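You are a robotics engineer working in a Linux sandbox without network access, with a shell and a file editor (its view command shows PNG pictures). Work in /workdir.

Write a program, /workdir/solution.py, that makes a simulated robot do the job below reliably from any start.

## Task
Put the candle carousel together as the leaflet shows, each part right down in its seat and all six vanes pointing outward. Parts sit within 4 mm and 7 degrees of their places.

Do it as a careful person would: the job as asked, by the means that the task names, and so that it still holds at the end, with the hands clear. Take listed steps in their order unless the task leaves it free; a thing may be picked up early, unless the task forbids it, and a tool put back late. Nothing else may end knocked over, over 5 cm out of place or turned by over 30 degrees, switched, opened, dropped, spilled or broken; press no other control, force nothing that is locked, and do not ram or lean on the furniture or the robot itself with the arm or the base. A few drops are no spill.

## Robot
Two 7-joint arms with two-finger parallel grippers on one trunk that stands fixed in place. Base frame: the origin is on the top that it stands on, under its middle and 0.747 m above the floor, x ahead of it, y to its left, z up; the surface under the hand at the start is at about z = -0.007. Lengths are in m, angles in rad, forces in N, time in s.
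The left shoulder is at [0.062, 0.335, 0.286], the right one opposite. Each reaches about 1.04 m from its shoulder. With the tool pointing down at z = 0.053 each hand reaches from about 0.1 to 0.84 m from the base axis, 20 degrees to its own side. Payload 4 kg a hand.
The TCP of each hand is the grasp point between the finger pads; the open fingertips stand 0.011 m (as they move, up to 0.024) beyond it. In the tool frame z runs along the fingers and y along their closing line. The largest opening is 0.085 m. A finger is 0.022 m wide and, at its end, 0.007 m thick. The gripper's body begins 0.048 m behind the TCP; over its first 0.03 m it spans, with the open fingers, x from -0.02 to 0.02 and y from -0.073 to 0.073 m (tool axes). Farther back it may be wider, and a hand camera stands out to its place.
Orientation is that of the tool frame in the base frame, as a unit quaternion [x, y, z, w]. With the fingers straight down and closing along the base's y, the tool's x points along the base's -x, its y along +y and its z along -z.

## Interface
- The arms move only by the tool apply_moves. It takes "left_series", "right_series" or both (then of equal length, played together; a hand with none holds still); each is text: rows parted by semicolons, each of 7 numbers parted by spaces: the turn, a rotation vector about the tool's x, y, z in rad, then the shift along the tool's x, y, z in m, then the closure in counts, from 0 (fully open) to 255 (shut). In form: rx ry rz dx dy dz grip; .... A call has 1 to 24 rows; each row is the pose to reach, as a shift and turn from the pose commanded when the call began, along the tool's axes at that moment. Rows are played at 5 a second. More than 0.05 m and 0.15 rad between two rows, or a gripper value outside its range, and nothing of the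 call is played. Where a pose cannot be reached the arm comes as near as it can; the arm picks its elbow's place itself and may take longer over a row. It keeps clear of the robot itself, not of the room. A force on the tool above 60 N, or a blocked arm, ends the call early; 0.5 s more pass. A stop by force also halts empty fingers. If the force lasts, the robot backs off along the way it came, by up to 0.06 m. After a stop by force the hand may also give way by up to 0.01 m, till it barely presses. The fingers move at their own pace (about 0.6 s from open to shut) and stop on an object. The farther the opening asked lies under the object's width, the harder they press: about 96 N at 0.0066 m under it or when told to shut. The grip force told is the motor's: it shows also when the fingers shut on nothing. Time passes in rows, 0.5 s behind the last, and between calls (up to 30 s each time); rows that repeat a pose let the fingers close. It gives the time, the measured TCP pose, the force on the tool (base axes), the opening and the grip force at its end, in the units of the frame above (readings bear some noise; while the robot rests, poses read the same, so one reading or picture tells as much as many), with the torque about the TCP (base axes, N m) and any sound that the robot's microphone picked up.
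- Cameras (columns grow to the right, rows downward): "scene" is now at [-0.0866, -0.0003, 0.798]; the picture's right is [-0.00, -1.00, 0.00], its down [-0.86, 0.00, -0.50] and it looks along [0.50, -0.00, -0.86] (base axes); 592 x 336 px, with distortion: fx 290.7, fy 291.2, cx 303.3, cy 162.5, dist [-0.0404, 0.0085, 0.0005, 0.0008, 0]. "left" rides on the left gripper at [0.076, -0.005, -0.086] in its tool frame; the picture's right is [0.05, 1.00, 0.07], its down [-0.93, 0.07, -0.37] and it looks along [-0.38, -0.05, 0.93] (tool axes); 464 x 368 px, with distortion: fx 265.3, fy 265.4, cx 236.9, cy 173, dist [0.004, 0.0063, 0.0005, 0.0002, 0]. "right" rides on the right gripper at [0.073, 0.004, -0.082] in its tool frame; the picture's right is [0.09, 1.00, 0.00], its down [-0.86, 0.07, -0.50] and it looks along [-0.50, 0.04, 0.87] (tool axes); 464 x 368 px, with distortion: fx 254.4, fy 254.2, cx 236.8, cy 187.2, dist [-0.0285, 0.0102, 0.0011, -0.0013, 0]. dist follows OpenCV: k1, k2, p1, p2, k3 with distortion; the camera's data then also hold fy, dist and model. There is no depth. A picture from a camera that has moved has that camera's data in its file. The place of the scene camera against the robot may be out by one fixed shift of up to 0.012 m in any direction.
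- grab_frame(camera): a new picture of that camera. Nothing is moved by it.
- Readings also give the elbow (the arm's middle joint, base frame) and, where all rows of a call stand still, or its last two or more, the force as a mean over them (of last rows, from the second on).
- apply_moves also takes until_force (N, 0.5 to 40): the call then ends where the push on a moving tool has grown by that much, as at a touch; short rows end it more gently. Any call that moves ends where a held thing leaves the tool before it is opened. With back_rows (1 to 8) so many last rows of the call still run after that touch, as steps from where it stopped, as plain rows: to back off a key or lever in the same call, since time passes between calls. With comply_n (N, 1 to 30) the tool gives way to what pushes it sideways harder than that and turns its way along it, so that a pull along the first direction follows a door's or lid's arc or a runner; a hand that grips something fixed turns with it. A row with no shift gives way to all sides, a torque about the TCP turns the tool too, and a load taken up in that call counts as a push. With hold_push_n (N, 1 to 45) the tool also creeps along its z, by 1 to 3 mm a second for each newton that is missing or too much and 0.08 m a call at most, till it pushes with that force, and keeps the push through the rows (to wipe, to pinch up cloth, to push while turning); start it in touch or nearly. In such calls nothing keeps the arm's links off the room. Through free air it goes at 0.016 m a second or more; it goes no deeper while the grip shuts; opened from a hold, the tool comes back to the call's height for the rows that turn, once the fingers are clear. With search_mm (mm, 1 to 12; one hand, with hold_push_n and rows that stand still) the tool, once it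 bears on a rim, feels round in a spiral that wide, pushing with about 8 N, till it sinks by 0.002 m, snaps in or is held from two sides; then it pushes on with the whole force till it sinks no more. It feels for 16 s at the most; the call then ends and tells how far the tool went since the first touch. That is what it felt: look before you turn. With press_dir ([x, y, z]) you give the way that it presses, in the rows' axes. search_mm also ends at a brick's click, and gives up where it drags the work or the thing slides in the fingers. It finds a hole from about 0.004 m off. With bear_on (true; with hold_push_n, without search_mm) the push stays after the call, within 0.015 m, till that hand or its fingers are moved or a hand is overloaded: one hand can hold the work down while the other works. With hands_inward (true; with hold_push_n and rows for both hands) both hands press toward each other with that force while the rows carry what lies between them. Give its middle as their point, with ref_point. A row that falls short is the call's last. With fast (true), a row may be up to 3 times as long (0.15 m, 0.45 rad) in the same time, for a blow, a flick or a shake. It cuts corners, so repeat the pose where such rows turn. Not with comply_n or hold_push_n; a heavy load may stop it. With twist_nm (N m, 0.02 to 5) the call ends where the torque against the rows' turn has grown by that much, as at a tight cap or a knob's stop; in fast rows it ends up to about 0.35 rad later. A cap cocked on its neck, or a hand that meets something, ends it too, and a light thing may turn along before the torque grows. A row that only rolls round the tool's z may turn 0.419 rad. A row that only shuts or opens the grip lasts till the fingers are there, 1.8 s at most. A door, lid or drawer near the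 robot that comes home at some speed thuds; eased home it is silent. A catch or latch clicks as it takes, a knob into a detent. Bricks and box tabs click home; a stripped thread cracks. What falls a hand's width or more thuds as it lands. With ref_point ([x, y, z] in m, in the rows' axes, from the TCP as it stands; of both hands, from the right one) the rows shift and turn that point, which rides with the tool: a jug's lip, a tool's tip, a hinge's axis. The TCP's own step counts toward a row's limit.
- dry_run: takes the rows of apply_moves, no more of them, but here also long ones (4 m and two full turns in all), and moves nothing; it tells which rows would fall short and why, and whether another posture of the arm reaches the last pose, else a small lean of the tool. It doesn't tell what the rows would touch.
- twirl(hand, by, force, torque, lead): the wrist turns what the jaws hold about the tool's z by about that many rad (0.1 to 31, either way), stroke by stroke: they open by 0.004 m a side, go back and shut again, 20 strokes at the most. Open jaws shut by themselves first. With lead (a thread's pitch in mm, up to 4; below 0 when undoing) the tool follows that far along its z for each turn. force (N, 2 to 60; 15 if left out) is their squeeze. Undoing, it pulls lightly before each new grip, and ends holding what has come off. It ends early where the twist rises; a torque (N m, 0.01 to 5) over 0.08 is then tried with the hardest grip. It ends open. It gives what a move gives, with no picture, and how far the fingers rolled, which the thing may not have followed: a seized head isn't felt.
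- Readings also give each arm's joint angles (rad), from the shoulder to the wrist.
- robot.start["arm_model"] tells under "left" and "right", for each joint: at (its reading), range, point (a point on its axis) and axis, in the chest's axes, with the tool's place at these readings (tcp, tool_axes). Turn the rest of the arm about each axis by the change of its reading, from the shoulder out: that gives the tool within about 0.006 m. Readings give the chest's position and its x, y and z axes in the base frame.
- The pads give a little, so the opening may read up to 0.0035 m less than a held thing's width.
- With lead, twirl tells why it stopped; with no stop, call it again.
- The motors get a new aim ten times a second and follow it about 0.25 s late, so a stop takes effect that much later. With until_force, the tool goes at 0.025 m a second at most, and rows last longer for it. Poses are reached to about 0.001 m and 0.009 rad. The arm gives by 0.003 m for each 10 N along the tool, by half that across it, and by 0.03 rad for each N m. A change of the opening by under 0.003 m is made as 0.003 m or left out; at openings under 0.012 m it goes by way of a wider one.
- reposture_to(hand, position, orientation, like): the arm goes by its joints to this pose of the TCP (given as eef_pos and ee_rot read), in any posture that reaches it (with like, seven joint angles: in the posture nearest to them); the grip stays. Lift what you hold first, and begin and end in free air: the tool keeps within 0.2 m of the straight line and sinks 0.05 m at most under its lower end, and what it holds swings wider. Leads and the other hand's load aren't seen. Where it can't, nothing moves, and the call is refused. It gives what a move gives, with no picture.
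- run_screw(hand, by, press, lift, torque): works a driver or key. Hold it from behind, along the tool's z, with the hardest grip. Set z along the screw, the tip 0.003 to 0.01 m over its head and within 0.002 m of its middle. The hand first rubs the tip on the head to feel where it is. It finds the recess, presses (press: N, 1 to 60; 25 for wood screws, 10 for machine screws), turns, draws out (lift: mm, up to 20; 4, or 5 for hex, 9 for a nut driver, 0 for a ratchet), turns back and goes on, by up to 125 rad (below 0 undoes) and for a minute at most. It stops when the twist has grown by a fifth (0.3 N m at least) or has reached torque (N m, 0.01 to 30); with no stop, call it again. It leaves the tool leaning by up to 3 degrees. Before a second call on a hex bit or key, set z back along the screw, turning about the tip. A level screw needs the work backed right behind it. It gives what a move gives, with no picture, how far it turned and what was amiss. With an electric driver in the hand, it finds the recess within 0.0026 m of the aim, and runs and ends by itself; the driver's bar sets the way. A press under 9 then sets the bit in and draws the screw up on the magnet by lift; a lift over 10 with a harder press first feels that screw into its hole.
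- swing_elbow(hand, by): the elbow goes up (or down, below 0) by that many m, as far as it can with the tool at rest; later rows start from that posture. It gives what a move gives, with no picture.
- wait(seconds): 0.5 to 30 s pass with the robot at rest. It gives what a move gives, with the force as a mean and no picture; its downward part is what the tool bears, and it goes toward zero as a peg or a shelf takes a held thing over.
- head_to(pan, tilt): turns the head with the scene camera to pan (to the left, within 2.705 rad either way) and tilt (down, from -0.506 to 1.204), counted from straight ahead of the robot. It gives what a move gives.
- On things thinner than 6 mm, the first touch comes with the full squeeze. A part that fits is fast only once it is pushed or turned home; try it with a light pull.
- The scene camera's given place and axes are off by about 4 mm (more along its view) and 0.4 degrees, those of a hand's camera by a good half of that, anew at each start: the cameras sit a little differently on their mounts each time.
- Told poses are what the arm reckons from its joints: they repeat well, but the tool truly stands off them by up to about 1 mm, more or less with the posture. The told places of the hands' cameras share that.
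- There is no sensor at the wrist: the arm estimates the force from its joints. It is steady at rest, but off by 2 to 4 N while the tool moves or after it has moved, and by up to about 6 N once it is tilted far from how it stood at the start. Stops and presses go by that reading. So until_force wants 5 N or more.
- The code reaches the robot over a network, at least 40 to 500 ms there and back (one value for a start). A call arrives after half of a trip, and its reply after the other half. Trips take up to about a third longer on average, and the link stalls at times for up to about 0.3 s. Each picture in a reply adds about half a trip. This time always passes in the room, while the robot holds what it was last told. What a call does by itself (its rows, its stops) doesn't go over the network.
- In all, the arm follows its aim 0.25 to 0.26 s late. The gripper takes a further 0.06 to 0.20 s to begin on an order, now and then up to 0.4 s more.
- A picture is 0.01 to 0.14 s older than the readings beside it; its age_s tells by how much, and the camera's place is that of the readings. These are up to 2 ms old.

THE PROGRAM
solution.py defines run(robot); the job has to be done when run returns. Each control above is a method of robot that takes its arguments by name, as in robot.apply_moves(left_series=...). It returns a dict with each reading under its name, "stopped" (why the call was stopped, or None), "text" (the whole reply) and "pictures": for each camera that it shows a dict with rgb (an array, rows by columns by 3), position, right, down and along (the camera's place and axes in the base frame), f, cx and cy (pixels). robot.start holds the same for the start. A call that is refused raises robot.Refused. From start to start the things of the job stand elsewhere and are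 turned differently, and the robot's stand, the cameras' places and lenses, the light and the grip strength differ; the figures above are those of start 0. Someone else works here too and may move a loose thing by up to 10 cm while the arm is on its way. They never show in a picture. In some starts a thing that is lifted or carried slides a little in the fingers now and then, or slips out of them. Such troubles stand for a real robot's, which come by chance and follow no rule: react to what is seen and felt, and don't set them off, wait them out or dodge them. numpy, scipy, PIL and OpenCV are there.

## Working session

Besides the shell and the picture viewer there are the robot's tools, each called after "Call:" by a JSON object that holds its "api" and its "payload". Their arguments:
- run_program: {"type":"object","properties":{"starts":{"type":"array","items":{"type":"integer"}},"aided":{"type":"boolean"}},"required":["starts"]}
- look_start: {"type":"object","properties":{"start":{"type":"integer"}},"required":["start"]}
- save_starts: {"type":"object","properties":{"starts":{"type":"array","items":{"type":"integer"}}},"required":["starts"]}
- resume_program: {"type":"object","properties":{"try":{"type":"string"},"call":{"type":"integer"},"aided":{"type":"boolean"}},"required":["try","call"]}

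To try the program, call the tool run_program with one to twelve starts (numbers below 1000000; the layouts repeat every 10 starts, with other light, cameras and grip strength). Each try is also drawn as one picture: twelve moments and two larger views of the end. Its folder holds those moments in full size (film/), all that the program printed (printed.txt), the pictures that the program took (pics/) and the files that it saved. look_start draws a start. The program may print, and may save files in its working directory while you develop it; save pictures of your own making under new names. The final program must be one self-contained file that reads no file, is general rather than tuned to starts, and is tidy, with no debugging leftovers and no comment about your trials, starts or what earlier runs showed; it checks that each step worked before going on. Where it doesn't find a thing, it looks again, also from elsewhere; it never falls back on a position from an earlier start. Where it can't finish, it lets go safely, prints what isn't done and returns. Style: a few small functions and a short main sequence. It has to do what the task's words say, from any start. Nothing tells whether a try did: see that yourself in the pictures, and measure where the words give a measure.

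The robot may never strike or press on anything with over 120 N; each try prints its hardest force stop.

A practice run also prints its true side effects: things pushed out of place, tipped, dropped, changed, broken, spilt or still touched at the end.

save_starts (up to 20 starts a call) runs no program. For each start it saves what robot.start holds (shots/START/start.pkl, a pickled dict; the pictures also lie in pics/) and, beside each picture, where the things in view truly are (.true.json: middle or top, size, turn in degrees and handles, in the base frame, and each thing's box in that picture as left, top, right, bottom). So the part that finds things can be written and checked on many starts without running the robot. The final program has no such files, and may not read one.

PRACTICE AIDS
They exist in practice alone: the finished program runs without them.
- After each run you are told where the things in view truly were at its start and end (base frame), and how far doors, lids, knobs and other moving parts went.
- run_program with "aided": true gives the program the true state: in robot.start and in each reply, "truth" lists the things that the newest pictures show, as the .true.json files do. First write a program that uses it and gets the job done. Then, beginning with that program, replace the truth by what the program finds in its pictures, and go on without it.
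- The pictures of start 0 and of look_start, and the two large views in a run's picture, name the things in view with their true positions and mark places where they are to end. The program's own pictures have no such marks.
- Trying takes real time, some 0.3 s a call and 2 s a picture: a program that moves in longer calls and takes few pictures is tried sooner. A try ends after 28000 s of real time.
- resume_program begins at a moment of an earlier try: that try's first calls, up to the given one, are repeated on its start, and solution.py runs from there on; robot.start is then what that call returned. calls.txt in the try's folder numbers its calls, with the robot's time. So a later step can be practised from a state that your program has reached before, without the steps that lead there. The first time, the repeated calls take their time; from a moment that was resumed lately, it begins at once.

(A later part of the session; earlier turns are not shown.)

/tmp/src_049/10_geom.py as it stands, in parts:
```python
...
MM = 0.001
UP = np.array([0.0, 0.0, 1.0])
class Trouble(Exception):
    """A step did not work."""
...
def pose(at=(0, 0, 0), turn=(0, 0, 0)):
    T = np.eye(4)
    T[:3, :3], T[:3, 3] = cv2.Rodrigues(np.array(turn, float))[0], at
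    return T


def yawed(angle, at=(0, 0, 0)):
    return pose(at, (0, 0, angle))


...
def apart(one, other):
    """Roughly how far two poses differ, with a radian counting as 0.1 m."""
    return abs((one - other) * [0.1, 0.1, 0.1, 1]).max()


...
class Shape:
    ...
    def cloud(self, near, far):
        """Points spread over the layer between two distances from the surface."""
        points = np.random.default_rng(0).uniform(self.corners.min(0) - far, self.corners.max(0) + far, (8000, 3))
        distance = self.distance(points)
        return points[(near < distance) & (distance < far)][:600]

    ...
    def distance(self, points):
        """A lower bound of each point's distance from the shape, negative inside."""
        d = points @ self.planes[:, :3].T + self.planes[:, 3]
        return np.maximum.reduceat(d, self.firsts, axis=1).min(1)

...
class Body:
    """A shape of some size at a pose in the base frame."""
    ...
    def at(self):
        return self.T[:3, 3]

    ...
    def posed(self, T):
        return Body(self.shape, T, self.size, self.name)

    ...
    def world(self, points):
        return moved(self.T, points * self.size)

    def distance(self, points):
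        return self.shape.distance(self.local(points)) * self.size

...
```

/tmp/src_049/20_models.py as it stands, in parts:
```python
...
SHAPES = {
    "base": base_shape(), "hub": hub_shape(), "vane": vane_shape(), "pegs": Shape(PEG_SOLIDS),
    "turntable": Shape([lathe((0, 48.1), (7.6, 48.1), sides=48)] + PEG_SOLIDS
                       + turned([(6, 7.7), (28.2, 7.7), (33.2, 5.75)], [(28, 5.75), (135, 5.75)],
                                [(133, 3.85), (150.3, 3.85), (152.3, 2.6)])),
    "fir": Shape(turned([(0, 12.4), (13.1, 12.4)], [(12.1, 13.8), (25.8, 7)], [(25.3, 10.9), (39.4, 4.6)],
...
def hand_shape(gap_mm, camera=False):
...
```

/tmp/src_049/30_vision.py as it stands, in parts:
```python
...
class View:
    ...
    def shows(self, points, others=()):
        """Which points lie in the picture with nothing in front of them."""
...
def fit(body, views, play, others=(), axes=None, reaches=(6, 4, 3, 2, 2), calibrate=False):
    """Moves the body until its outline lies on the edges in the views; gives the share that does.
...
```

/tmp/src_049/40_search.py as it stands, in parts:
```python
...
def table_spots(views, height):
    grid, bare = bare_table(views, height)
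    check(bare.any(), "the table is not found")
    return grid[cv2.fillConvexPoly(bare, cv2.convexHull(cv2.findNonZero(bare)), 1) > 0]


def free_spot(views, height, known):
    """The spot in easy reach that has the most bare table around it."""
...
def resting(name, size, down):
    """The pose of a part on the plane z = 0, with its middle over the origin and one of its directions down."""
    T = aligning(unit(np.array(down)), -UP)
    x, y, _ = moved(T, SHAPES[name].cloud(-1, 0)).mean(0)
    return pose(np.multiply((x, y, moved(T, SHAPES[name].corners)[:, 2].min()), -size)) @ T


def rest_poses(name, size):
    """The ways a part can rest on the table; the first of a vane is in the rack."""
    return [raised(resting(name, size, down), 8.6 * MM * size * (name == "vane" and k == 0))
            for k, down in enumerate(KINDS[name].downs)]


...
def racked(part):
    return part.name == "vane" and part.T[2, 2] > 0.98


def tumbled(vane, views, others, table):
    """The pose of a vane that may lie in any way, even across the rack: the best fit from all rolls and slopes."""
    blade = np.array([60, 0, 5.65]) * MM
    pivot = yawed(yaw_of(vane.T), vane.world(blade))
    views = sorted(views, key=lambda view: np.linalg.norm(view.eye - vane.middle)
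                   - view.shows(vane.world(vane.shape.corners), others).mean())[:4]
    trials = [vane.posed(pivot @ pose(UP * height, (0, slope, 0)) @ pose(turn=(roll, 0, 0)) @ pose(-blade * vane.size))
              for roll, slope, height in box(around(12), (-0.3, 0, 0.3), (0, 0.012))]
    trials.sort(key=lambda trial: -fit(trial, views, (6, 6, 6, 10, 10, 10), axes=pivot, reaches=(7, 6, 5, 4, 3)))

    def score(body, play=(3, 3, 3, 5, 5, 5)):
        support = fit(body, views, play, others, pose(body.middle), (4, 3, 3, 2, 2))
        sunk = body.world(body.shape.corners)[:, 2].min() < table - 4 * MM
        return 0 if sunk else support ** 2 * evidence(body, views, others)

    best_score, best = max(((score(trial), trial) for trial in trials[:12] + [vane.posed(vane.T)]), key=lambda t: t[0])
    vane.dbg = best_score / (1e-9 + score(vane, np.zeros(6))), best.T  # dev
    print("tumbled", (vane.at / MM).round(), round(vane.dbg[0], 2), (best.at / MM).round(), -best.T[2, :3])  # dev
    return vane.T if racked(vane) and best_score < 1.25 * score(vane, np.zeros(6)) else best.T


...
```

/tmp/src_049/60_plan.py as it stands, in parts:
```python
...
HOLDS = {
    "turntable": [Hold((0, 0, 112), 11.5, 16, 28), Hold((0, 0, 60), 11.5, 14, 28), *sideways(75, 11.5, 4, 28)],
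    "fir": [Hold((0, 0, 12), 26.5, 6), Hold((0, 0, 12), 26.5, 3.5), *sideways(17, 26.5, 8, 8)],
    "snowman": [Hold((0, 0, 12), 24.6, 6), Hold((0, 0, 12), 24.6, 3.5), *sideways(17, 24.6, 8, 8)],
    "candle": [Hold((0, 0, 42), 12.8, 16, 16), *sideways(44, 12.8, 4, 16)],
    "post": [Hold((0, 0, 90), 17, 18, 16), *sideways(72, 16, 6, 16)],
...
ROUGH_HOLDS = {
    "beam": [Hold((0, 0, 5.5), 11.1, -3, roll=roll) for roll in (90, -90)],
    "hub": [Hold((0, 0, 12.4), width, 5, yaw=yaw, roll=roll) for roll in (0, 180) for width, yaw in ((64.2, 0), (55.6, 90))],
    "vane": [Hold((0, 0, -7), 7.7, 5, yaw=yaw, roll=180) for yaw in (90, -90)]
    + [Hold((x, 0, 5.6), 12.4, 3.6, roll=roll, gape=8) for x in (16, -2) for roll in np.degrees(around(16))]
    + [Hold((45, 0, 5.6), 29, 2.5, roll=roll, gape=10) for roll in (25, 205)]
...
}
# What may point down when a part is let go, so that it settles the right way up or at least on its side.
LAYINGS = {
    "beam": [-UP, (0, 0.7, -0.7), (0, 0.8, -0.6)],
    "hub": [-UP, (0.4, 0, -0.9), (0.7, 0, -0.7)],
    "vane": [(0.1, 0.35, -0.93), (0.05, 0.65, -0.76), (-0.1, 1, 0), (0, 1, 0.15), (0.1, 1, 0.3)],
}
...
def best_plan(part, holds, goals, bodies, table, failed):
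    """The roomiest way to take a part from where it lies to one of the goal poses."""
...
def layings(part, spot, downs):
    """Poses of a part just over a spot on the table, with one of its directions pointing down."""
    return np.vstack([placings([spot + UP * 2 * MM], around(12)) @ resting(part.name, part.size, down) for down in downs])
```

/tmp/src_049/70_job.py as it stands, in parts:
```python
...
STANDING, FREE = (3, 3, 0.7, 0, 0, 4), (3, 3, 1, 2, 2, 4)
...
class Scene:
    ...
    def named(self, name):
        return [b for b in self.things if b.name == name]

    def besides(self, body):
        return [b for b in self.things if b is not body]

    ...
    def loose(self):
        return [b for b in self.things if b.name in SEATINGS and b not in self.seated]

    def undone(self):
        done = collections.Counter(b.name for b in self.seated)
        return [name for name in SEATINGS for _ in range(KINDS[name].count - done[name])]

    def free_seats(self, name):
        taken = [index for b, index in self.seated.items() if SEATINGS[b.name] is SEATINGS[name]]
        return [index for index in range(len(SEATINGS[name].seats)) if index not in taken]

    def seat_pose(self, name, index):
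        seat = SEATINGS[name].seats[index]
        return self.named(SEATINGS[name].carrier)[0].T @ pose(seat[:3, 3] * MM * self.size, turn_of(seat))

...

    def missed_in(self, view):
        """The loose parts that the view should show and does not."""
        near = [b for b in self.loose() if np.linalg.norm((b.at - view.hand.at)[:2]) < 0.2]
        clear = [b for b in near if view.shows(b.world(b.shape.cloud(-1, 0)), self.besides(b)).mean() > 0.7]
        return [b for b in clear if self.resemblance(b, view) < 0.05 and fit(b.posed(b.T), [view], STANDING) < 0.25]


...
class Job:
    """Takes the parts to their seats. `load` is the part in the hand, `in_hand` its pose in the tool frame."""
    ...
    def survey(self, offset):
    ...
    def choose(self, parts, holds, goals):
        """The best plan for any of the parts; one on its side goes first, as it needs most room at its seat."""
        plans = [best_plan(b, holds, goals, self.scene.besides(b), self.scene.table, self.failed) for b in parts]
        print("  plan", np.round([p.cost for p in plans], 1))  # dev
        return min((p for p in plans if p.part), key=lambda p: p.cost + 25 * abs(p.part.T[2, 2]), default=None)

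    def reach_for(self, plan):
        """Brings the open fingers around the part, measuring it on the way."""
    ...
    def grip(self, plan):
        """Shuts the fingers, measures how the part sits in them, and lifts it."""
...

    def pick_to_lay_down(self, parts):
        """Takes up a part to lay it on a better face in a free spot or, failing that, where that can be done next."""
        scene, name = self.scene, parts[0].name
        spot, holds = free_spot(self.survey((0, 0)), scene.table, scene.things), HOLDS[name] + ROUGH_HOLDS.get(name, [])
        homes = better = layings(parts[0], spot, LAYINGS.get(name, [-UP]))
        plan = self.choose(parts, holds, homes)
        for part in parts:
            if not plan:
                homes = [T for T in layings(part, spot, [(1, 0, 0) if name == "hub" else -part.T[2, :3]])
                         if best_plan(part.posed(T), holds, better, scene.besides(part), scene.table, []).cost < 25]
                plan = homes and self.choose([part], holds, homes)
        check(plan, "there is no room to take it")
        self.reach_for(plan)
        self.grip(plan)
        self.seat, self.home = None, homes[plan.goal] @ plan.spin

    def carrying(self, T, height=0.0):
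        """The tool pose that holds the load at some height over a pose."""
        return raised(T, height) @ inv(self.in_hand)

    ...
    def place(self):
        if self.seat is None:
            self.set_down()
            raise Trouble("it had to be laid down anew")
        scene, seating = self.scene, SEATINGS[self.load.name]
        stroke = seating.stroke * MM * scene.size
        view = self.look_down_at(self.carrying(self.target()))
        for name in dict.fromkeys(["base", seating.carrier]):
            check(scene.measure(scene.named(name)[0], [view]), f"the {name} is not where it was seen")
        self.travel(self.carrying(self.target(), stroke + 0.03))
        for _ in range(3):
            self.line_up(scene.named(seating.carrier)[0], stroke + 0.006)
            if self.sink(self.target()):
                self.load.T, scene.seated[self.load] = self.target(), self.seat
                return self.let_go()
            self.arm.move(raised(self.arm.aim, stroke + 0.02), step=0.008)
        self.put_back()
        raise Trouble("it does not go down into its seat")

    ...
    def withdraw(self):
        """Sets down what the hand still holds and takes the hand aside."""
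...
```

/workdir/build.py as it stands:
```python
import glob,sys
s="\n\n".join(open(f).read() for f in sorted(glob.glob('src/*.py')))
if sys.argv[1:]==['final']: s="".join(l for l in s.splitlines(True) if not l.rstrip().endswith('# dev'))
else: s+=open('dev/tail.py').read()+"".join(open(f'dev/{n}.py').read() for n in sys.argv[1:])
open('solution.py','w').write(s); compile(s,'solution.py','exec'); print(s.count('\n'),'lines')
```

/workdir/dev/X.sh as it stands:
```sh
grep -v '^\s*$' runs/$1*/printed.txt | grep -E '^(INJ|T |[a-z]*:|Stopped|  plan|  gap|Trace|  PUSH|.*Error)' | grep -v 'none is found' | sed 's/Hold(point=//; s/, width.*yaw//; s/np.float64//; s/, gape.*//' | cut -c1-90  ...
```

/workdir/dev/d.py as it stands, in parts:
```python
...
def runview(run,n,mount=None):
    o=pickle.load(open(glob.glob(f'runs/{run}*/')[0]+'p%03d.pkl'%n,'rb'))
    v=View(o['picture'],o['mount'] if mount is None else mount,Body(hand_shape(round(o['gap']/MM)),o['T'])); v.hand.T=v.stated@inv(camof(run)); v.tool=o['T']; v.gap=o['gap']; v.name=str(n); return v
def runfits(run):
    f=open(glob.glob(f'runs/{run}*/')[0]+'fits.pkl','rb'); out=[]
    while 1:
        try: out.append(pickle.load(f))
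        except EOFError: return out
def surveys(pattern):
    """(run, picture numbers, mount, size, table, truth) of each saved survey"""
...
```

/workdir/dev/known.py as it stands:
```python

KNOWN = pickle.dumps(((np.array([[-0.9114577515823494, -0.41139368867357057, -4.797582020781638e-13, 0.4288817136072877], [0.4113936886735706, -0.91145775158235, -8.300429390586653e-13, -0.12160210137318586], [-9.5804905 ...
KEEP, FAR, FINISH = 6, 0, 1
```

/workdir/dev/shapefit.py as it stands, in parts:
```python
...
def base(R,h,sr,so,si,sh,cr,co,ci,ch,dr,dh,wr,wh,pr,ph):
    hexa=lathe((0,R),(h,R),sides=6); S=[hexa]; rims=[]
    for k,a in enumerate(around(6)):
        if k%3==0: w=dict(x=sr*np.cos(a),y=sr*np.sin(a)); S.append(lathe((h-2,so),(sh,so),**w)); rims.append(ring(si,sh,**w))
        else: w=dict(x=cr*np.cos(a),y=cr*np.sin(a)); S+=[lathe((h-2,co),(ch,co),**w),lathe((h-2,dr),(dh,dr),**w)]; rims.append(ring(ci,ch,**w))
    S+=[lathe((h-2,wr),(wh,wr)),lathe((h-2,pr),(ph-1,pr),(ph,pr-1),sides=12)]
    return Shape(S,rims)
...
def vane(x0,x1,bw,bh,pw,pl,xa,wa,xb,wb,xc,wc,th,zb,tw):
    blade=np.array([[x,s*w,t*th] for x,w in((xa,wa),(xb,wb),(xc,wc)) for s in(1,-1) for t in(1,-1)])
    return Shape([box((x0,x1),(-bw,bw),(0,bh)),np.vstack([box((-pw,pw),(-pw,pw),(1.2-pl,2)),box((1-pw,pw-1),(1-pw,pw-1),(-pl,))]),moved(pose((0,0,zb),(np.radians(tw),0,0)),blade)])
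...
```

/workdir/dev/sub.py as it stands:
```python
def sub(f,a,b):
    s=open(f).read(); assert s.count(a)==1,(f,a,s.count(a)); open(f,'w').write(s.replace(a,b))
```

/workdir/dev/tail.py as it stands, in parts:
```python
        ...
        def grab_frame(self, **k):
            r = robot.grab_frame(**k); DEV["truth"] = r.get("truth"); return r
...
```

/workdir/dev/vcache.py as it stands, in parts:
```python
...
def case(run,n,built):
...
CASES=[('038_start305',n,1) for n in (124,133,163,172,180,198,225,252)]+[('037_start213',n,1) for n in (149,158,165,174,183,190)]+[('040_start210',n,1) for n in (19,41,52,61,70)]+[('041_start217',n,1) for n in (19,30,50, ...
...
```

View /workdir/v/s.png

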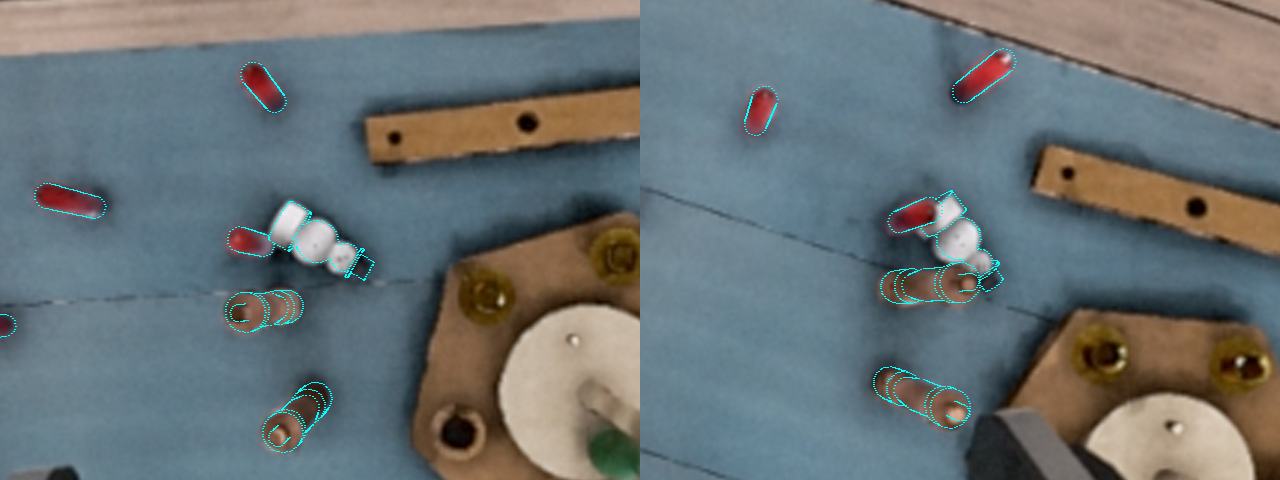

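```bash
cd /workdir && export OMP_NUM_THREADS=1 OPENBLAS_NUM_THREADS=1; python - <<'E'
exec(open('dev/sub.py').read())
sub('src/40_search.py','''    return vane.T if racked(vane) and best_score < 1.25 * score(vane, np.zeros(6)) else best.T''','''    as_in_rack = best.T[2, 2] > 0.95 and abs(best.at[2] - table - rest_poses("vane", vane.size)[0][2, 3]) < 5 * MM
    return vane.T if racked(vane) and (as_in_rack or best_score < 1.3 * score(vane, np.zeros(6))) else best.T''')
s=open('src/70_job.py').read()
a=s.index('    def pick_to_lay_down'); b=s.index('    def carrying')
s=s[:a]+'''    def pick_to_lay_down(self, parts):
        """Takes up one of the parts, or what is in their way, to lay it in a free spot."""
        spot = free_spot(self.survey((0, 0)), self.scene.table, self.scene.things)
        for some, homes in self.scene.detours(parts, spot):
            plan = len(homes) and self.choose(some, ALL_HOLDS[some[0].name], homes)
            if plan:
                self.reach_for(plan)
                self.grip(plan)
                self.seat, self.home = None, homes[plan.goal] @ plan.spin
                return
        raise Trouble("there is no room to take it")

'''+s[b:]
open('src/70_job.py','w').write(s)
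sub('src/70_job.py','''    def missed_in(self, view):''','''    def detours(self, parts, spot):
        """What may be laid on a spot, and how: a part on a better face or ready to be turned, or else its neighbours."""
        name, middle = parts[0].name, parts[0].middle[None]
        better = layings(parts[0], spot, LAYINGS.get(name, [-UP]))
        yield parts, better
        for part in parts:
            yield [part], [T for T in layings(part, spot, [(1, 0, 0) if name == "hub" else -part.T[2, :3]])
                           if best_plan(part.posed(T), ALL_HOLDS[name], better, self.besides(part), self.table, []).cost < 25]
        room = {b: b.distance(middle)[0] - 0.7 * (b.top - self.table) for b in self.loose() if b not in parts}
        for other in sorted((b for b in room if room[b] < 0.04), key=room.get):
            yield [other], layings(other, spot - UP * 2 * MM, [-other.T[2, :3]])

    def missed_in(self, view):''')
sub('src/60_plan.py','''# What may point down''','''ALL_HOLDS = {name: HOLDS[name] + ROUGH_HOLDS.get(name, []) for name in HOLDS}
# What may point down''')
sub('src/70_job.py','''raise Trouble("it had to be laid down anew")''','''raise Trouble("a part had to be laid down anew")''')
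E
cat dev/drop.py; cat dev/slips.py | head -20
cat > /tmp/v2.py <<'E'
exec(open('dev/vcache.py').read())
import io
out=[]
C=[(f'049_start{s}',S[1][0],int(S[1][0]>95)) for s in (312,314,315,316,317) for S in surveys(f'049_start{s}')[:4] if S[1][0]==1 or S[1][0]>95]
for c in (C+[CASES[k] for k in (0,1,20,21,22)])[int(sys.argv[1])::2]:
  with contextlib.redirect_stdout(io.StringIO()):
    scene,views=case(*c); L=[]
    for part in scene.loose():
        if not racked(part): continue
        T=part.T; part.T=tumbled(part,views,scene.besides(part),scene.table); B=part.dbg[1]
        L.append(f"{'K' if part.T is T else 'NEW'} r{part.dbg[0]:.2f} t{np.degrees(np.arccos(B[2,2])):.0f} dz{(B[2,3]-scene.table-rest_poses('vane',part.size)[0][2,3])*1e3:.1f}")
  print(c[0][6:],c[1],' | '.join(L))
E
(timeout 570 python /tmp/v2.py 0 > /tmp/o0 2>&1 & timeout 570 python /tmp/v2.py 1 > /tmp/o1 2>&1; wait); cat /tmp/o0 /tmp/o1 | sort
```

```text
_grip = Job.grip
def grip(self, plan):
    _grip(self, plan)
    if "drops" not in DEV:
        rng = np.random.default_rng(int(self.arm.reply["clock"] * 10))
        DEV["rng"] = rng; DEV["drops"] = [["turntable", "fir", "snowman", "candle", "post"][rng.integers(5)], "beam", "hub", "vane"]
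        print("DROPS", DEV["drops"])
    if plan.part.name in DEV["drops"]:
        DEV["drops"].remove(plan.part.name); arm = self.arm; rng = DEV["rng"]
        arm.move(raised(arm.aim, 0.03 + 0.1 * (plan.part.name in ("beam", "hub", "vane"))))
        keep = arm.aim
        arm.move(arm.aim @ pose(turn=(rng.uniform(-.6, .6) if plan.part.name in ("beam", "vane") else 0, rng.choice([-1, 1]) * rng.uniform(.4, .8) * (plan.part.name != "beam"), 0)))
        arm.jaws(0.085); arm.jaws(0); arm.move(keep)
        print("INJECTED", plan.part.name)
Job.grip = grip
import glob,re,sys
for f in sorted(glob.glob(f'runs/{sys.argv[1]}*/printed.txt')):
    prev=None; since=0
    for l in open(f):
        if l.startswith('=='): name=l.split()[1]
        if 'gripped' in l: since=0
        m=re.match(r'\s+mv t=(\d+) (\[[^\]]*\]).* gap (\S+) \[[^\]]*\] ?(.*)',l)
        if not m: continue
        since+=1
        if prev and (float(m[3])<3<float(prev[3]) or 'left the tool' in l) and since<12: print(f[5:18],name,since,prev[1],prev[2],m[1],m[2],m[3],m[4][:30])
        prev=m
art217 30 NEW r1.07 t5 dz1.2 | NEW r1.05 t2 dz0.3 | NEW r1.10 t5 dz0.8 | NEW r1.08 t4 dz0.5 | NEW r3.60 t21 dz14.5
art217 50 NEW r1.07 t3 dz1.0 | NEW r1.13 t4 dz0.5 | NEW r1.09 t3 dz0.6 | NEW r1.11 t5 dz1.3 | NEW r3.47 t16 dz-6.3
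art217 61 NEW r1.02 t4 dz0.2 | NEW r1.07 t3 dz-0.4 | NEW r2.75 t10 dz-7.2 | NEW r1.06 t5 dz0.4
art305 124 NEW r1.69 t176 dz-4.7 | NEW r1.26 t6 dz1.4
art305 133 NEW r1.39 t177 dz-3.7 | NEW r1.31 t5 dz0.0
art312 1 NEW r1.17 t6 dz0.4 | NEW r1.08 t3 dz-0.8 | NEW r1.28 t6 dz0.3 | NEW r0.99 t3 dz-0.0 | NEW r1.12 t4 dz0.4
art312 100 NEW r1.09 t4 dz0.0 | NEW r0.98 t3 dz-0.2 | NEW r1.14 t5 dz-0.6 | NEW r1.09 t4 dz0.7
art314 1 NEW r1.11 t4 dz0.4 | NEW r1.08 t4 dz0.2 | NEW r0.99 t4 dz0.3 | NEW r0.98 t4 dz0.0 | NEW r1.17 t4 dz-0.0
art315 1 NEW r1.17 t6 dz-0.1 | NEW r1.30 t7 dz1.7 | NEW r1.06 t4 dz0.7 | NEW r1.18 t5 dz1.2
art315 110 NEW r1.29 t7 dz-0.3 | NEW r1.13 t5 dz1.4 | NEW r1.35 t8 dz2.3 | NEW r1.34 t7 dz2.0
art315 152 NEW r1.25 t6 dz-0.2
art316 1 NEW r1.14 t5 dz0.9 | NEW r1.11 t4 dz0.5 | NEW r1.21 t7 dz0.7 | NEW r1.17 t5 dz0.4 | NEW r0.99 t3 dz-0.5
art316 134 NEW r1.22 t5 dz0.3
art317 1 NEW r1.06 t4 dz-1.3 | NEW r1.28 t6 dz0.5 | NEW r1.17 t6 dz3.5 | NEW r1.24 t8 dz1.3 | NEW r1.28 t7 dz-0.3 | NEW r1.11 t5 dz1.1
art317 103 NEW r1.14 t6 dz-0.7 | NEW r1.24 t6 dz0.3 | NEW r1.30 t9 dz5.3 | NEW r1.28 t10 dz0.5 | NEW r1.16 t5 dz-0.5 | NEW r1.12 t7 dz0.7
art317 124 NEW r1.21 t5 dz1.4 | NEW r1.16 t5 dz0.3 | NEW r1.06 t3 dz-0.3 | NEW r1.30 t6 dz-1.0 | NEW r1.16 t4 dz2.2 | NEW r1.20 t6 dz-1.0
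art317 143 NEW r1.31 t6 dz0.1 | NEW r1.27 t7 dz1.4 | NEW r1.17 t5 dz-0.9 | NEW r1.32 t9 dz0.2 | NEW r1.08 t5 dz1.5
```

```bash
cd /workdir && export OMP_NUM_THREADS=1 OPENBLAS_NUM_THREADS=1; python - <<'E'
exec(open('dev/sub.py').read())
sub('src/40_search.py','''best.T[2, 2] > 0.95 and abs(best.at[2] - table - rest_poses("vane", vane.size)[0][2, 3]) < 5 * MM''','''abs(best.T[2, 2]) > 0.95 and 25 * MM < best.world(blade * UP)[2] - table < 38 * MM''')
sub('/tmp/v2.py','''L.append(f"{'K' if part.T is T else 'NEW'} r''','''L.append('K' if apart(part.T,T)<1e-5 else f"NEW r''')
E
(timeout 500 python /tmp/v2.py 0 > /tmp/o0 2>&1 & timeout 500 python /tmp/v2.py 1 > /tmp/o1 2>&1; wait); cat /tmp/o0 /tmp/o1 | sort
cat > /tmp/v6.py <<'E'
exec(open('dev/vcache.py').read())
scene,views=case('049_start314',29,0); job=Job.__new__(Job); job.scene=scene; job.failed=[]
for k in range(4):
    parts=scene.named('snowman'); free=scene.free_seats('snowman')
    if job.choose(parts,HOLDS['snowman'],[scene.seat_pose('snowman',i) for i in free]): print('direct'); break
    spot=free_spot(views,scene.table,scene.things)
    for some,homes in scene.detours(parts,spot):
        plan=len(homes) and job.choose(some,ALL_HOLDS[some[0].name],homes)
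        if plan: print('move',plan.part.name,plan.part.at.round(3),'to',spot.round(3)); plan.part.T=homes[plan.goal]@plan.spin; break
E
python /tmp/v6.py
```

```text
art217 30 K | K | K | K | NEW r3.60 t21 dz14.5
art217 50 K | K | K | K | NEW r3.47 t16 dz-6.3
art217 61 K | K | NEW r2.75 t10 dz-7.2 | K
art305 124 NEW r1.69 t176 dz-4.7 | K
art305 133 NEW r1.39 t177 dz-3.7 | K
art312 1 K | K | K | K | K
art312 100 K | K | K | K
art314 1 K | K | K | K | K
art315 1 K | K | K | K
art315 110 K | K | K | K
art315 152 K
art316 1 K | K | K | K | K
art316 134 K
art317 1 K | K | K | K | K | K
art317 103 K | K | K | K | K | K
art317 124 K | K | K | K | K | K
art317 143 K | K | K | K | K
  plan [40]
  plan [40]
  plan [40]
  plan [0.]
move post [ 0.36  0.1  -0.01] to [ 0.47 -0.24 -0.01]
  plan [40]
  plan [40]
  plan [15.6]
move snowman [0.39 0.14 0.  ] to [ 0.54 -0.19 -0.01]
  plan [3.1]
direct
```

```bash
cd /workdir && export OMP_NUM_THREADS=1 OPENBLAS_NUM_THREADS=1; python build.py final; (python dev/slips.py 02; python dev/slips.py 03) | sed 's/  */ /g' | cut -c1-110 | tail -22; cat > /tmp/mc.py <<'E'
exec(open('dev/vcache.py').read())
import io
rng=np.random.default_rng(int(sys.argv[1])); t0=time.time()
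while time.time()-t0<float(sys.argv[2]):
    st=210+rng.integers(10); name=rng.choice(sys.argv[3].split(','))
    with contextlib.redirect_stdout(io.StringIO()):
        scene,views=case(f'037_start{st}',1,0); job=Job.__new__(Job); job.scene=scene; job.failed=[]
        todo=scene.undone(); last=len(todo)-1-todo[::-1].index(name)
        for n in todo[:last]:
            L=[b for b in scene.loose() if b.name==n]; b=L[rng.integers(len(L))]; i=rng.choice(scene.free_seats(n)); b.T=scene.seat_pose(n,i); scene.seated[b]=i
        part=[b for b in scene.loose() if b.name==name][0]; start=part.middle; base=scene.named('base')[0]
        spots=table_spots(views,scene.table); rests=rest_poses(name,scene.size)
        if name=='hub': rests.append(resting(name,scene.size,(1e-6,0,1)))
        while True:
            p=start+(base.at-start)*rng.uniform(0,1)*(rng.random()<.4)+rng.normal(0,.05,3); p[2]=scene.table
            k=rng.integers(name not in('beam','hub'),len(rests))
            part.T=yawed(rng.uniform(0,7),p)@rests[k]
            if np.linalg.norm(spots-p,axis=1).min()<.005 and min(b.distance(part.world(part.shape.marks[::3])).min() for b in scene.besides(part))>0: break
        log=[]
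        for step in range(7):
            if job.choose([part],HOLDS[name],[scene.seat_pose(name,i) for i in scene.free_seats(name)]): log.append('OK'); break
            spot=free_spot(views,scene.table,scene.things)
            for some,homes in scene.detours([part],spot):
                plan=len(homes) and job.choose(some,ALL_HOLDS[some[0].name],homes)
                if plan: log.append('self' if plan.part is part else plan.part.name); plan.part.T=homes[plan.goal]@plan.spin; break
            else: log.append('STUCK'); break
            if plan.part is part: log.append('OK'); break
        else: log.append('STUCK')
    near=min(scene.besides(part),key=lambda b:b.distance(part.world(part.shape.marks[::3])).min())
    print(name,st,k,(p[:2]*1e3).round(),*log,*([near.name,round(near.distance(part.world(part.shape.marks[::3])).min()*1e3)] if log[-1]!='OK' else []),flush=True)
E
(timeout 560 python /tmp/mc.py 0 480 turntable,fir,snowman,candle,candle,post,beam,hub,vane,vane > /tmp/o0 2>&1 & timeout 560 python /tmp/mc.py 1 480 turntable,fir,snowman,candle,candle,post,beam,hub,vane,vane > /tmp/o1 2>&1; wait); cat /tmp/o0 /tmp/o1 | awk '{n[$1]++; if($NF!="OK") s[$1]++} END{for(k in n) printf "%s %d/%d; ",k,s[k],n[k]; print ""}'; cat /tmp/o0 /tmp/o1 | grep -vE '\] (self )?OK$' | sort | head -50
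```

```text
1407 lines
037_start217/ vane 11 1082 [ 344. -235. 246.] 1084 [ 344. -235. 245.] 0.0 
037_start218/ candle 11 358 [474. -71. 225.] 360 [474. -72. 226.] 0.0 
037_start218/ candle 11 405 [ 335. -145. 225.] 406 [ 335. -145. 225.] 0.0 
037_start218/ candle 11 447 [405. -31. 226.] 448 [405. -31. 226.] 0.0 
037_start218/ candle 11 490 [ 401. -187. 226.] 491 [ 402. -188. 226.] 0.0 
037_start218/ post 11 532 [ 469. -149. 226.] 533 [ 469. -149. 226.] 0.0 
037_start218/ post 11 573 [340. -69. 226.] 574 [339. -69. 226.] 0.0 
037_start218/ vane 11 787 [ 386. -135. 248.] 788 [ 386. -135. 249.] 0.0 
037_start218/ vane 11 881 [ 370. -109. 246.] 882 [ 370. -109. 246.] 0.0 
037_start218/ vane 11 929 [ 418. -138. 247.] 930 [ 418. -138. 247.] 0.0 
037_start218/ vane 11 981 [420. -83. 250.] 982 [420. -82. 250.] 0.0 
037_start219/ candle 11 316 [ 436. -198. 226.] 317 [ 435. -198. 226.] 0.0 
037_start219/ candle 11 355 [422. -45. 226.] 356 [422. -45. 225.] 0.0 
037_start219/ candle 11 401 [ 365. -168. 226.] 402 [ 365. -167. 226.] 0.0 
037_start219/ candle 11 446 [491. -77. 226.] 447 [491. -77. 225.] 0.0 
037_start219/ post 11 482 [ 496. -152. 225.] 484 [ 497. -152. 225.] 0.0 
037_start219/ post 11 519 [360. -91. 225.] 520 [360. -91. 225.] 0.0 
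037_start219/ vane 11 646 [ 396. -126. 248.] 647 [ 396. -126. 248.] 0.0 
037_start219/ vane 11 688 [ 445. -147. 249.] 689 [ 445. -147. 249.] 0.0 
037_start219/ vane 11 736 [442. -94. 252.] 737 [442. -94. 251.] 0.0 
037_start219/ vane 11 787 [ 416. -151. 249.] 788 [ 416. -151. 248.] 0.0 
037_start219/ vane 11 833 [408. -96. 252.] 834 [408. -96. 252.] 0.0 
fir 0/11; snowman 1/11; vane 0/30; beam 0/9; hub 0/8; turntable 0/14; candle 0/22; post 0/15; 
candle 211 1 [356.  93.] post self OK
candle 212 1 [342.  89.] post self OK
snowman 213 1 [232.  29.] post OK
snowman 214 1 [342. 215.] candle self OK
snowman 215 1 [115.  20.] post OK
snowman 215 1 [97. 33.] post STUCK robot 34
```

```bash
cd /workdir && export OMP_NUM_THREADS=1 OPENBLAS_NUM_THREADS=1; cat > dev/exp2.py <<'E'

def run(robot):
    robot.start["pictures"] = robot.grab_frame(camera="right")["pictures"]
    job = Job(robot); arm = job.arm; scene = job.scene
    base, mount = pickle.loads(KNOWN); arm.mount[:] = mount
    base = Body(SHAPES["base"], *base, "base"); scene.things.append(base); scene.size, scene.table = base.size, base.at[2]
    for name in ("turntable", "fir"):
        p = Body(SHAPES[name], scene.seat_pose(name, 0), scene.size, name); scene.things.append(p); scene.seated[p] = 0
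        if name == "turntable": p.T = yawed(np.arctan2(-.029, -.013), p.at)
    try:
        for name in scene.undone()[:7]: job.mount(name)
    except Trouble as t: print("Stopped", t)
    except Exception: print(traceback.format_exc())
    job.withdraw()
    print('\n' * 700 + ' ' * 3000)
E
python - <<'E'
exec(open('dev/d.py').read())
run='049_start314'; b=runfits(run)[-1]; mount=runview(run,b[0]).mount
open('dev/known.py','w').write(f"\nKNOWN = pickle.dumps(((np.array({b[3].tolist()}), {b[4]}), np.array({mount.tolist()})))\n")
os.system('python build.py known exp2')
E
grep grab_frame runs/049_start314/calls.txt | sed -n 29p
```

```text
1480 lines
102 264.0 s grab_frame
```

Call:
{"api": "resume_program", "payload": {"try": "049_start314", "call": 102}}

```text
start 314: the program ran to its end; ended at 1028 s after 309 calls; force stops 0; side effects: none; picture: runs/052_start314/film.png
truly, at the start (base frame, m): carousel base middle [0.449, -0.05, 0.013], turned 154.0 degrees; turntable middle [0.155, -0.133, 0.068], turned -155.0 degrees; toy fir middle [0.187, 0.209, 0.022], turned -134.0 degrees; toy snowman middle [0.281, 0.182, 0.02], turned -28.0 degrees; turned post middle [0.332, 0.051, 0.056], turned 113.0 degrees; turned post middle [0.356, 0.101, 0.056], turned 126.0 degrees; cross beam middle [0.527, 0.083, -0.002], turned -36.0 degrees; small candle middle [0.431, 0.192, 0.026], turned 134.0 degrees; small candle middle [0.373, 0.134, 0.026], turned 110.0 degrees; small candle middle [0.314, 0.217, 0.026], turned 176.0 degrees; small candle middle [0.23, 0.202, 0.026], turned 158.0 degrees; vane hub middle [0.661, -0.071, 0.004], turned -1.0 degrees; vane middle [0.877, -0.238, -0.001], turned -79.0 degrees; vane middle [0.735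, -0.175, 0.014], turned -39.0 degrees; vane middle [0.701, -0.217, 0.014], turned -39.0 degrees; vane middle [0.667, -0.258, 0.014], turned -39.0 degrees
truly, at the end (base frame, m): carousel base middle [0.447, -0.048, 0.013], turned 153.0 degrees; turntable middle [0.447, -0.048, 0.088], turned 154.0 degrees; toy fir middle [0.434, -0.077, 0.05], turned -134.0 degrees; toy snowman middle [0.461, -0.02, 0.048], turned -180.0 degrees; turned post middle [0.514, -0.082, 0.073], turned 82.0 degrees; turned post middle [0.381, -0.014, 0.073], turned -136.0 degrees; cross beam middle [0.527, 0.083, -0.002], turned -36.0 degrees; small candle middle [0.383, -0.089, 0.045], turned 72.0 degrees; small candle middle [0.451, -0.125, 0.045], turned 6.0 degrees; small candle middle [0.444, 0.028, 0.045], turned 78.0 degrees; small candle middle [0.512, -0.007, 0.045], turned 86.0 degrees; vane hub middle [0.661, -0.071, 0.004], turned -1.0 degrees; vane middle [0.877, -0.238, -0.001], turned -79.0 degrees; vane middle [0.735, -0.175, 0.014], turned -39.0 degrees; vane middle [0.701, -0.217, 0.014], turned -39.0 degrees; vane middle [0.667, -0.258, 0.014], turned -39.0 degrees
```

```bash
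cd /workdir && bash dev/X.sh 050; grep -E '^found (post|snow)' runs/050_start314/printed.txt; python build.py final
```

```text
1407 linesgrep: runs/050*/printed.txt: No such file or directory
grep: runs/050_start314/printed.txt: No such file or directory
```

```bash
cd /workdir && ls runs | tail -4; bash dev/X.sh 052; grep -E '^found (post|snow)' runs/052_start314/printed.txt; diff -r /tmp/src_049 src | grep '^[<>]' | cut -c1-140
```

```text
049_start317
049_start318
049_start319
052_start314
 plan [40]| plan [40]| plan [40]| plan [0.]| gap 0.0177 0.0169 (0, 0, 90)=0, roll=0|snowman: a part had to be laid down anew| plan [40]| plan [40]| plan [17.4]| gap 0.0249 0.0245 (0, 0, 17)=90, roll=90|snowman: a part had to be laid down anew| plan [8.7]| gap 0.0239 0.0245 (0, 0, 12)=0, roll=0| PUSH snowman 0 [ 0.5 -0.1 -0.4]| plan [0.1 0.1 0.1 0.1]| gap 0.0131 0.0128 (0, 0, 42)=0, roll=0| PUSH candle 0 [0.4 0.2 0.4]| plan [0.1 0.1 0.1]| gap 0.0131 0.0128 (0, 0, 42)=0, roll=0| PUSH candle 0 [-0. 0.5 -0.2]| plan [0.1 0.1]| gap 0.0131 0.0128 (0, 0, 42)=0, roll=0| PUSH candle 0 [-0.5 -0.2 -0.6]| plan [0.1]| gap 0.0131 0.0128 (0, 0, 42)=0, roll=0| PUSH candle 0 [ 0.5 -0.1 -0.6]| plan [0. 0.]| gap 0.0177 0.0169 (0, 0, 90)=0, roll=0| PUSH post 0 [-0.1 0.1 0.5]| plan [0.]|post: a part has been moved| plan [7.5]| gap 0.0156 0.0159 (0, 0, 72)=-90, roll=90| PUSH post 0 [0.3 0.2 0.3]|
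found post [356. 102.  -8.][0.62 0.48]0 [332.  52.  -8.][0.61 0.5 ]0
found snowman [387. 139.   5.][0.79 0.4 ]93
found post [332.  52.  -9.][0.62 0.51]0 [ 480. -239.   -8.][0.63 0.49]0
found snowman [388. 139.   5.][0.79 0.42]93
found post [333.  52.  -8.][0.63 0.5 ]0 [ 480. -239.   -8.][0.61 0.51]0
found snowman [ 566. -188.    4.][0.81 0.44]93
found post [ 465. -238.    2.][0.79 0.55]91
<     return vane.T if racked(vane) and best_score < 1.25 * score(vane, np.zeros(6)) else best.T
>     as_in_rack = abs(best.T[2, 2]) > 0.95 and 25 * MM < best.world(blade * UP)[2] - table < 38 * MM
>     return vane.T if racked(vane) and (as_in_rack or best_score < 1.3 * score(vane, np.zeros(6))) else best.T
> ALL_HOLDS = {name: HOLDS[name] + ROUGH_HOLDS.get(name, []) for name in HOLDS}
>     def detours(self, parts, spot):
>         """What may be laid on a spot, and how: a part on a better face or ready to be turned, or else its neighbours."""
>         name, middle = parts[0].name, parts[0].middle[None]
>         better = layings(parts[0], spot, LAYINGS.get(name, [-UP]))
>         yield parts, better
>         for part in parts:
>             yield [part], [T for T in layings(part, spot, [(1, 0, 0) if name == "hub" else -part.T[2, :3]])
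>                            if best_plan(part.posed(T), ALL_HOLDS[name], better, self.besides(part), self.table, []).cost < 25]
>         room = {b: b.distance(middle)[0] - 0.7 * (b.top - self.table) for b in self.loose() if b not in parts}
>         for other in sorted((b for b in room if room[b] < 0.04), key=room.get):
>             yield [other], layings(other, spot - UP * 2 * MM, [-other.T[2, :3]])
> 
<         """Takes up a part to lay it on a better face in a free spot or, failing that, where that can be done next."""
<         scene, name = self.scene, parts[0].name
<         spot, holds = free_spot(self.survey((0, 0)), scene.table, scene.things), HOLDS[name] + ROUGH_HOLDS.get(name, [])
<         homes = better = layings(parts[0], spot, LAYINGS.get(name, [-UP]))
<         plan = self.choose(parts, holds, homes)
<         for part in parts:
<             if not plan:
<                 homes = [T for T in layings(part, spot, [(1, 0, 0) if name == "hub" else -part.T[2, :3]])
<                          if best_plan(part.posed(T), holds, better, scene.besides(part), scene.table, []).cost < 25]
<                 plan = homes and self.choose([part], holds, homes)
<         check(plan, "there is no room to take it")
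<         self.reach_for(plan)
<         self.grip(plan)
<         self.seat, self.home = None, homes[plan.goal] @ plan.spin
>         """Takes up one of the parts, or what is in their way, to lay it in a free spot."""
>         spot = free_spot(self.survey((0, 0)), self.scene.table, self.scene.things)
>         for some, homes in self.scene.detours(parts, spot):
>             plan = len(homes) and self.choose(some, ALL_HOLDS[some[0].name], homes)
>             if plan:
>                 self.reach_for(plan)
>                 self.grip(plan)
>                 self.seat, self.home = None, homes[plan.goal] @ plan.spin
>                 return
>         raise Trouble("there is no room to take it")
<             raise Trouble("it had to be laid down anew")
>             raise Trouble("a part had to be laid down anew")
```

```bash
cd /workdir && export OMP_NUM_THREADS=1 OPENBLAS_NUM_THREADS=1; awk '/found snowman \[ 566/{f=1} f' runs/052_start314/printed.txt | grep -vE '^(tumbled|\s*$)' | head -36 | sed 's/  */ /g; s/ e \[[^]]*\] \[[^]]*\]//' | cut -c1-130
```

```text
found snowman [ 566. -188. 4.][0.81 0.44]93
 plan [8.7]
 mv t=605 [ 539. -187. 222.] F [0.1, 0.0, 1.1] gap 85.1 [ 0.3 0.5 0. 1.4 -0. 1.2 -0.3] swing 
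 p42 approach snowman q 0.35 0.59 [-0.1 -0.4 0.1] [ 0. 0. -0.7]
 mv t=612 [ 539. -187. 224.] F [-0.3, 0.5, 1.4] gap 85.1 [ 0.5 0.3 -0. 2.2 1.6 0.4 -2. ] swing 
 mv t=616 [ 539. -187. 62.] F [-0.6, -1.2, 2.7] gap 40.5 [ 0.3 0.8 -0.3 2.3 2.4 0.8 -2.8] 
 p43 approach snowman q 0.33 0.31 [-0. -0.3 0.3] [-0. 0. -0.]
 mv t=619 [ 539. -187. 16.] F [-1.5, 0.1, 3.1] gap 40.5 [ 0.2 0.9 -0.4 2.3 2.4 1. -2.8] {'until_force': 6} 
 mv t=621 [ 539. -186. 17.] F [-1.8, 0.9, 4.7] gap 23.9 [ 0.2 0.9 -0.4 2.3 2.4 1. -2.8] 
 gap 0.0239 0.0245 Hold(point=(0, 0, 12), width=24.6, reach=6, slack=8, yaw=0, roll=0, gape=16)
 p44 gripped snowman q 0.00 0.00 [ 0.2 -0.1 -0.1] [ 0. -0.1 -0. ]
 mv t=624 [ 539. -188. 40.] F [-0.6, 0.4, -0.1] gap 23.9 [ 0.1 0.9 -0.5 2.3 2.4 1. -2.7] 
 mv t=626 [ 539. -187. 225.] F [-1.8, 0.4, 1.5] gap 23.9 [ 0.2 0.3 -0.4 2.2 1.6 0.5 -2. ] 
 mv t=636 [459. -6. 236.] F [1.3, -0.4, 1.0] gap 24.3 [ 0.7 0.5 -0. 1.4 0. 1.2 1.2] swing 
 p45 in hand load q 0.25 0.79 SLIDE [ 0.4 -3. -2. ]
 p45 carrier base q 0.61 0.61 [-0.7 -0.3 -0.2] [0. 0. 0.1]
 p45 carrier turntable q 0.67 0.67 [-0.2 0.1 0.5] [-0. -0. 0.8]
 p45 pegs turntable q 0.00 0.00 [-0.2 0.1 0.5] [-0. -0. -0.]
 mv t=640 [457. -18. 256.] F [0.6, -0.5, -0.1] gap 24.3 [ 0.8 0.7 -0. 1.1 0.3 1.6 1. ] swing 
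 mv t=642 [459. -8. 230.] F [-1.8, -2.9, 2.0] gap 24.3 [1. 0.9 0. 0.9 0.6 1.8 0.8] swing 
 mv t=645 [458. -9. 83.] F [-1.3, -2.9, 2.3] gap 24.3 [ 1. 1.1 -0. 1.1 0.6 1.6 0.7] 
 p46 in hand load q 0.35 0.81 SLIDE [-2.4 -2.2 -0.2]
 p46 carrier turntable q 0.72 0.72 [ 0.7 -1.3 -0.5] [ 0. -0. -0.5]
 p46 pegs turntable q 0.00 0.00 [ 0.7 -1.3 -0.5] [ 0. -0. -1.]
 mv t=648 [460. -10. 59.] F [-1.0, -2.7, 0.1] gap 24.3 [1. 1.2 0. 1. 0.6 1.6 0.6] {'until_force': 7} 
 p47 in hand load q 0.33 0.79 SLIDE [-2.8 -2. -0.6]
 p47 carrier turntable q 0.71 0.71 [ 0.2 -0.3 -0.1] [ 0. -0. 0.3]
 p47 pegs turntable q 0.00 0.00 [ 0.2 -0.3 -0.1] [ 0. -0. 1.]
 mv t=650 [460. -11. 59.] F [-0.1, -2.8, 1.1] gap 24.3 [1. 1.2 0. 1. 0.6 1.6 0.6] {'until_force': 7} 
 p48 in hand load q 0.31 0.73 SLIDE [-1.4 -2.4 -0.6]
 p48 carrier turntable q 0.70 0.70 [0. 0. 0.2] [ 0. -0. -0.6]
 p48 pegs turntable q 0.00 0.00 [0. 0. 0.2] [ 0. -0. 0.]
 mv t=652 [459. -10. 59.] F [0.0, -2.9, 1.2] gap 24.3 [1. 1.2 0. 1. 0.6 1.6 0.6] {'until_force': 7} 
 mv t=656 [459. -10. 43.] F [-0.9, -4.4, 3.6] gap 24.3 [1. 1.2 0. 1. 0.6 1.6 0.6] {'until_force': 7} stopped in row 14 (right hand
 PUSH snowman 0 [ 0.5 -0.1 -0.4]
 mv t=658 [459. -9. 43.] F [-0.4, -3.8, 2.9] gap 33.3 [1. 1.2 0. 1. 0.6 1.6 0.6] 
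```

```bash
cd /workdir && export OMP_NUM_THREADS=1 OPENBLAS_NUM_THREADS=1; cat > /tmp/v7.py <<'E'
exec(open('dev/d.py').read())
run='052_start314'; post=Body(SHAPES['post'],pose((.480,-.239,-.008)),.995,'post'); out=[]
for n in range(42,len(glob.glob(f'runs/{run}/p[0-9]*.pkl'))-12):
    v=runview(run,n); hand=Body(hand_shape(round(v.gap/MM),camera=True),v.hand.T)
    d=hand.distance(post.world(post.shape.marks)).min()/MM; seen=v.shows(post.world(post.shape.cloud(-1,0))).mean()
    out.append(f"{n}:d{d:.0f}"+(f"/s{fit(post.posed(post.T),[v],STANDING):.2f}" if seen>.5 else ''))
print(*out)
E
python /tmp/v7.py; awk '/PUSH snowman/{f=1} f' runs/052_start314/printed.txt | grep -vE '^(tumbled|\s*$)' | head -10 | sed 's/  */ /g; s/ e \[[^]]*\] \[[^]]*\]//' | cut -c1-130; grep -n -i thud runs/052_start314/printed.txt | head -3
```

```text
42:d91/s0.53 43:d-1 44:d-1 45:d196 46:d138 47:d137 48:d136 49:d195/s0.08 50:d319 51:d325 52:d324 53:d146/s0.05 54:d105 55:d104 56:d148/s0.03 57:d261 58:d260 59:d260 60:d135 61:d93 62:d92 63:d125 64:d233 65:d241 66:d241 67:d105 68:d55 69:d32 70:d94 71:d302 72:d303 73:d303 74:d171 75:d135 76:d134 77:d165 78:d197/s0.02 79:d156 80:d148 81:d150/s0.07 82:d74/s0.08 83:d75/s0.08 84:d120/s0.05 85:d91/s0.05 86:d235/s0.10 87:d228/s0.06
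 PUSH snowman 0 [ 0.5 -0.1 -0.4]
 mv t=658 [459. -9. 43.] F [-0.4, -3.8, 2.9] gap 33.3 [1. 1.2 0. 1. 0.6 1.6 0.6] 
 mv t=659 [459. -9. 74.] F [-1.2, -2.8, 1.1] gap 33.3 [1. 1.1 0. 1. 0.6 1.6 0.7] 
 mv t=661 [459. -10. 234.] F [-0.2, -2.5, 1.8] gap 33.3 [1. 0.9 0. 0.9 0.6 1.9 0.8] 
 mv t=662 [459. -10. 234.] F [-0.2, -2.4, 2.0] gap 0.0 [1. 0.9 0. 0.9 0.6 1.9 0.8] 
 mv t=664 [459. -10. 234.] F [0.0, -2.4, 1.8] gap 85.1 [1. 0.9 0. 0.9 0.6 1.9 0.8] 
 mv t=666 [460. -10. 233.] F [-1.0, 0.2, -0.9] gap 85.1 [ 0.7 0.5 -0. 1.4 0. 1.2 1.2] swing 
 p49 seated snowman q 0.57 0.57 [-0.1 1. 0.3] [ 0. -0. -0.2]
== candle 666.2
 plan [0.1 0.1 0.1 0.1]
```

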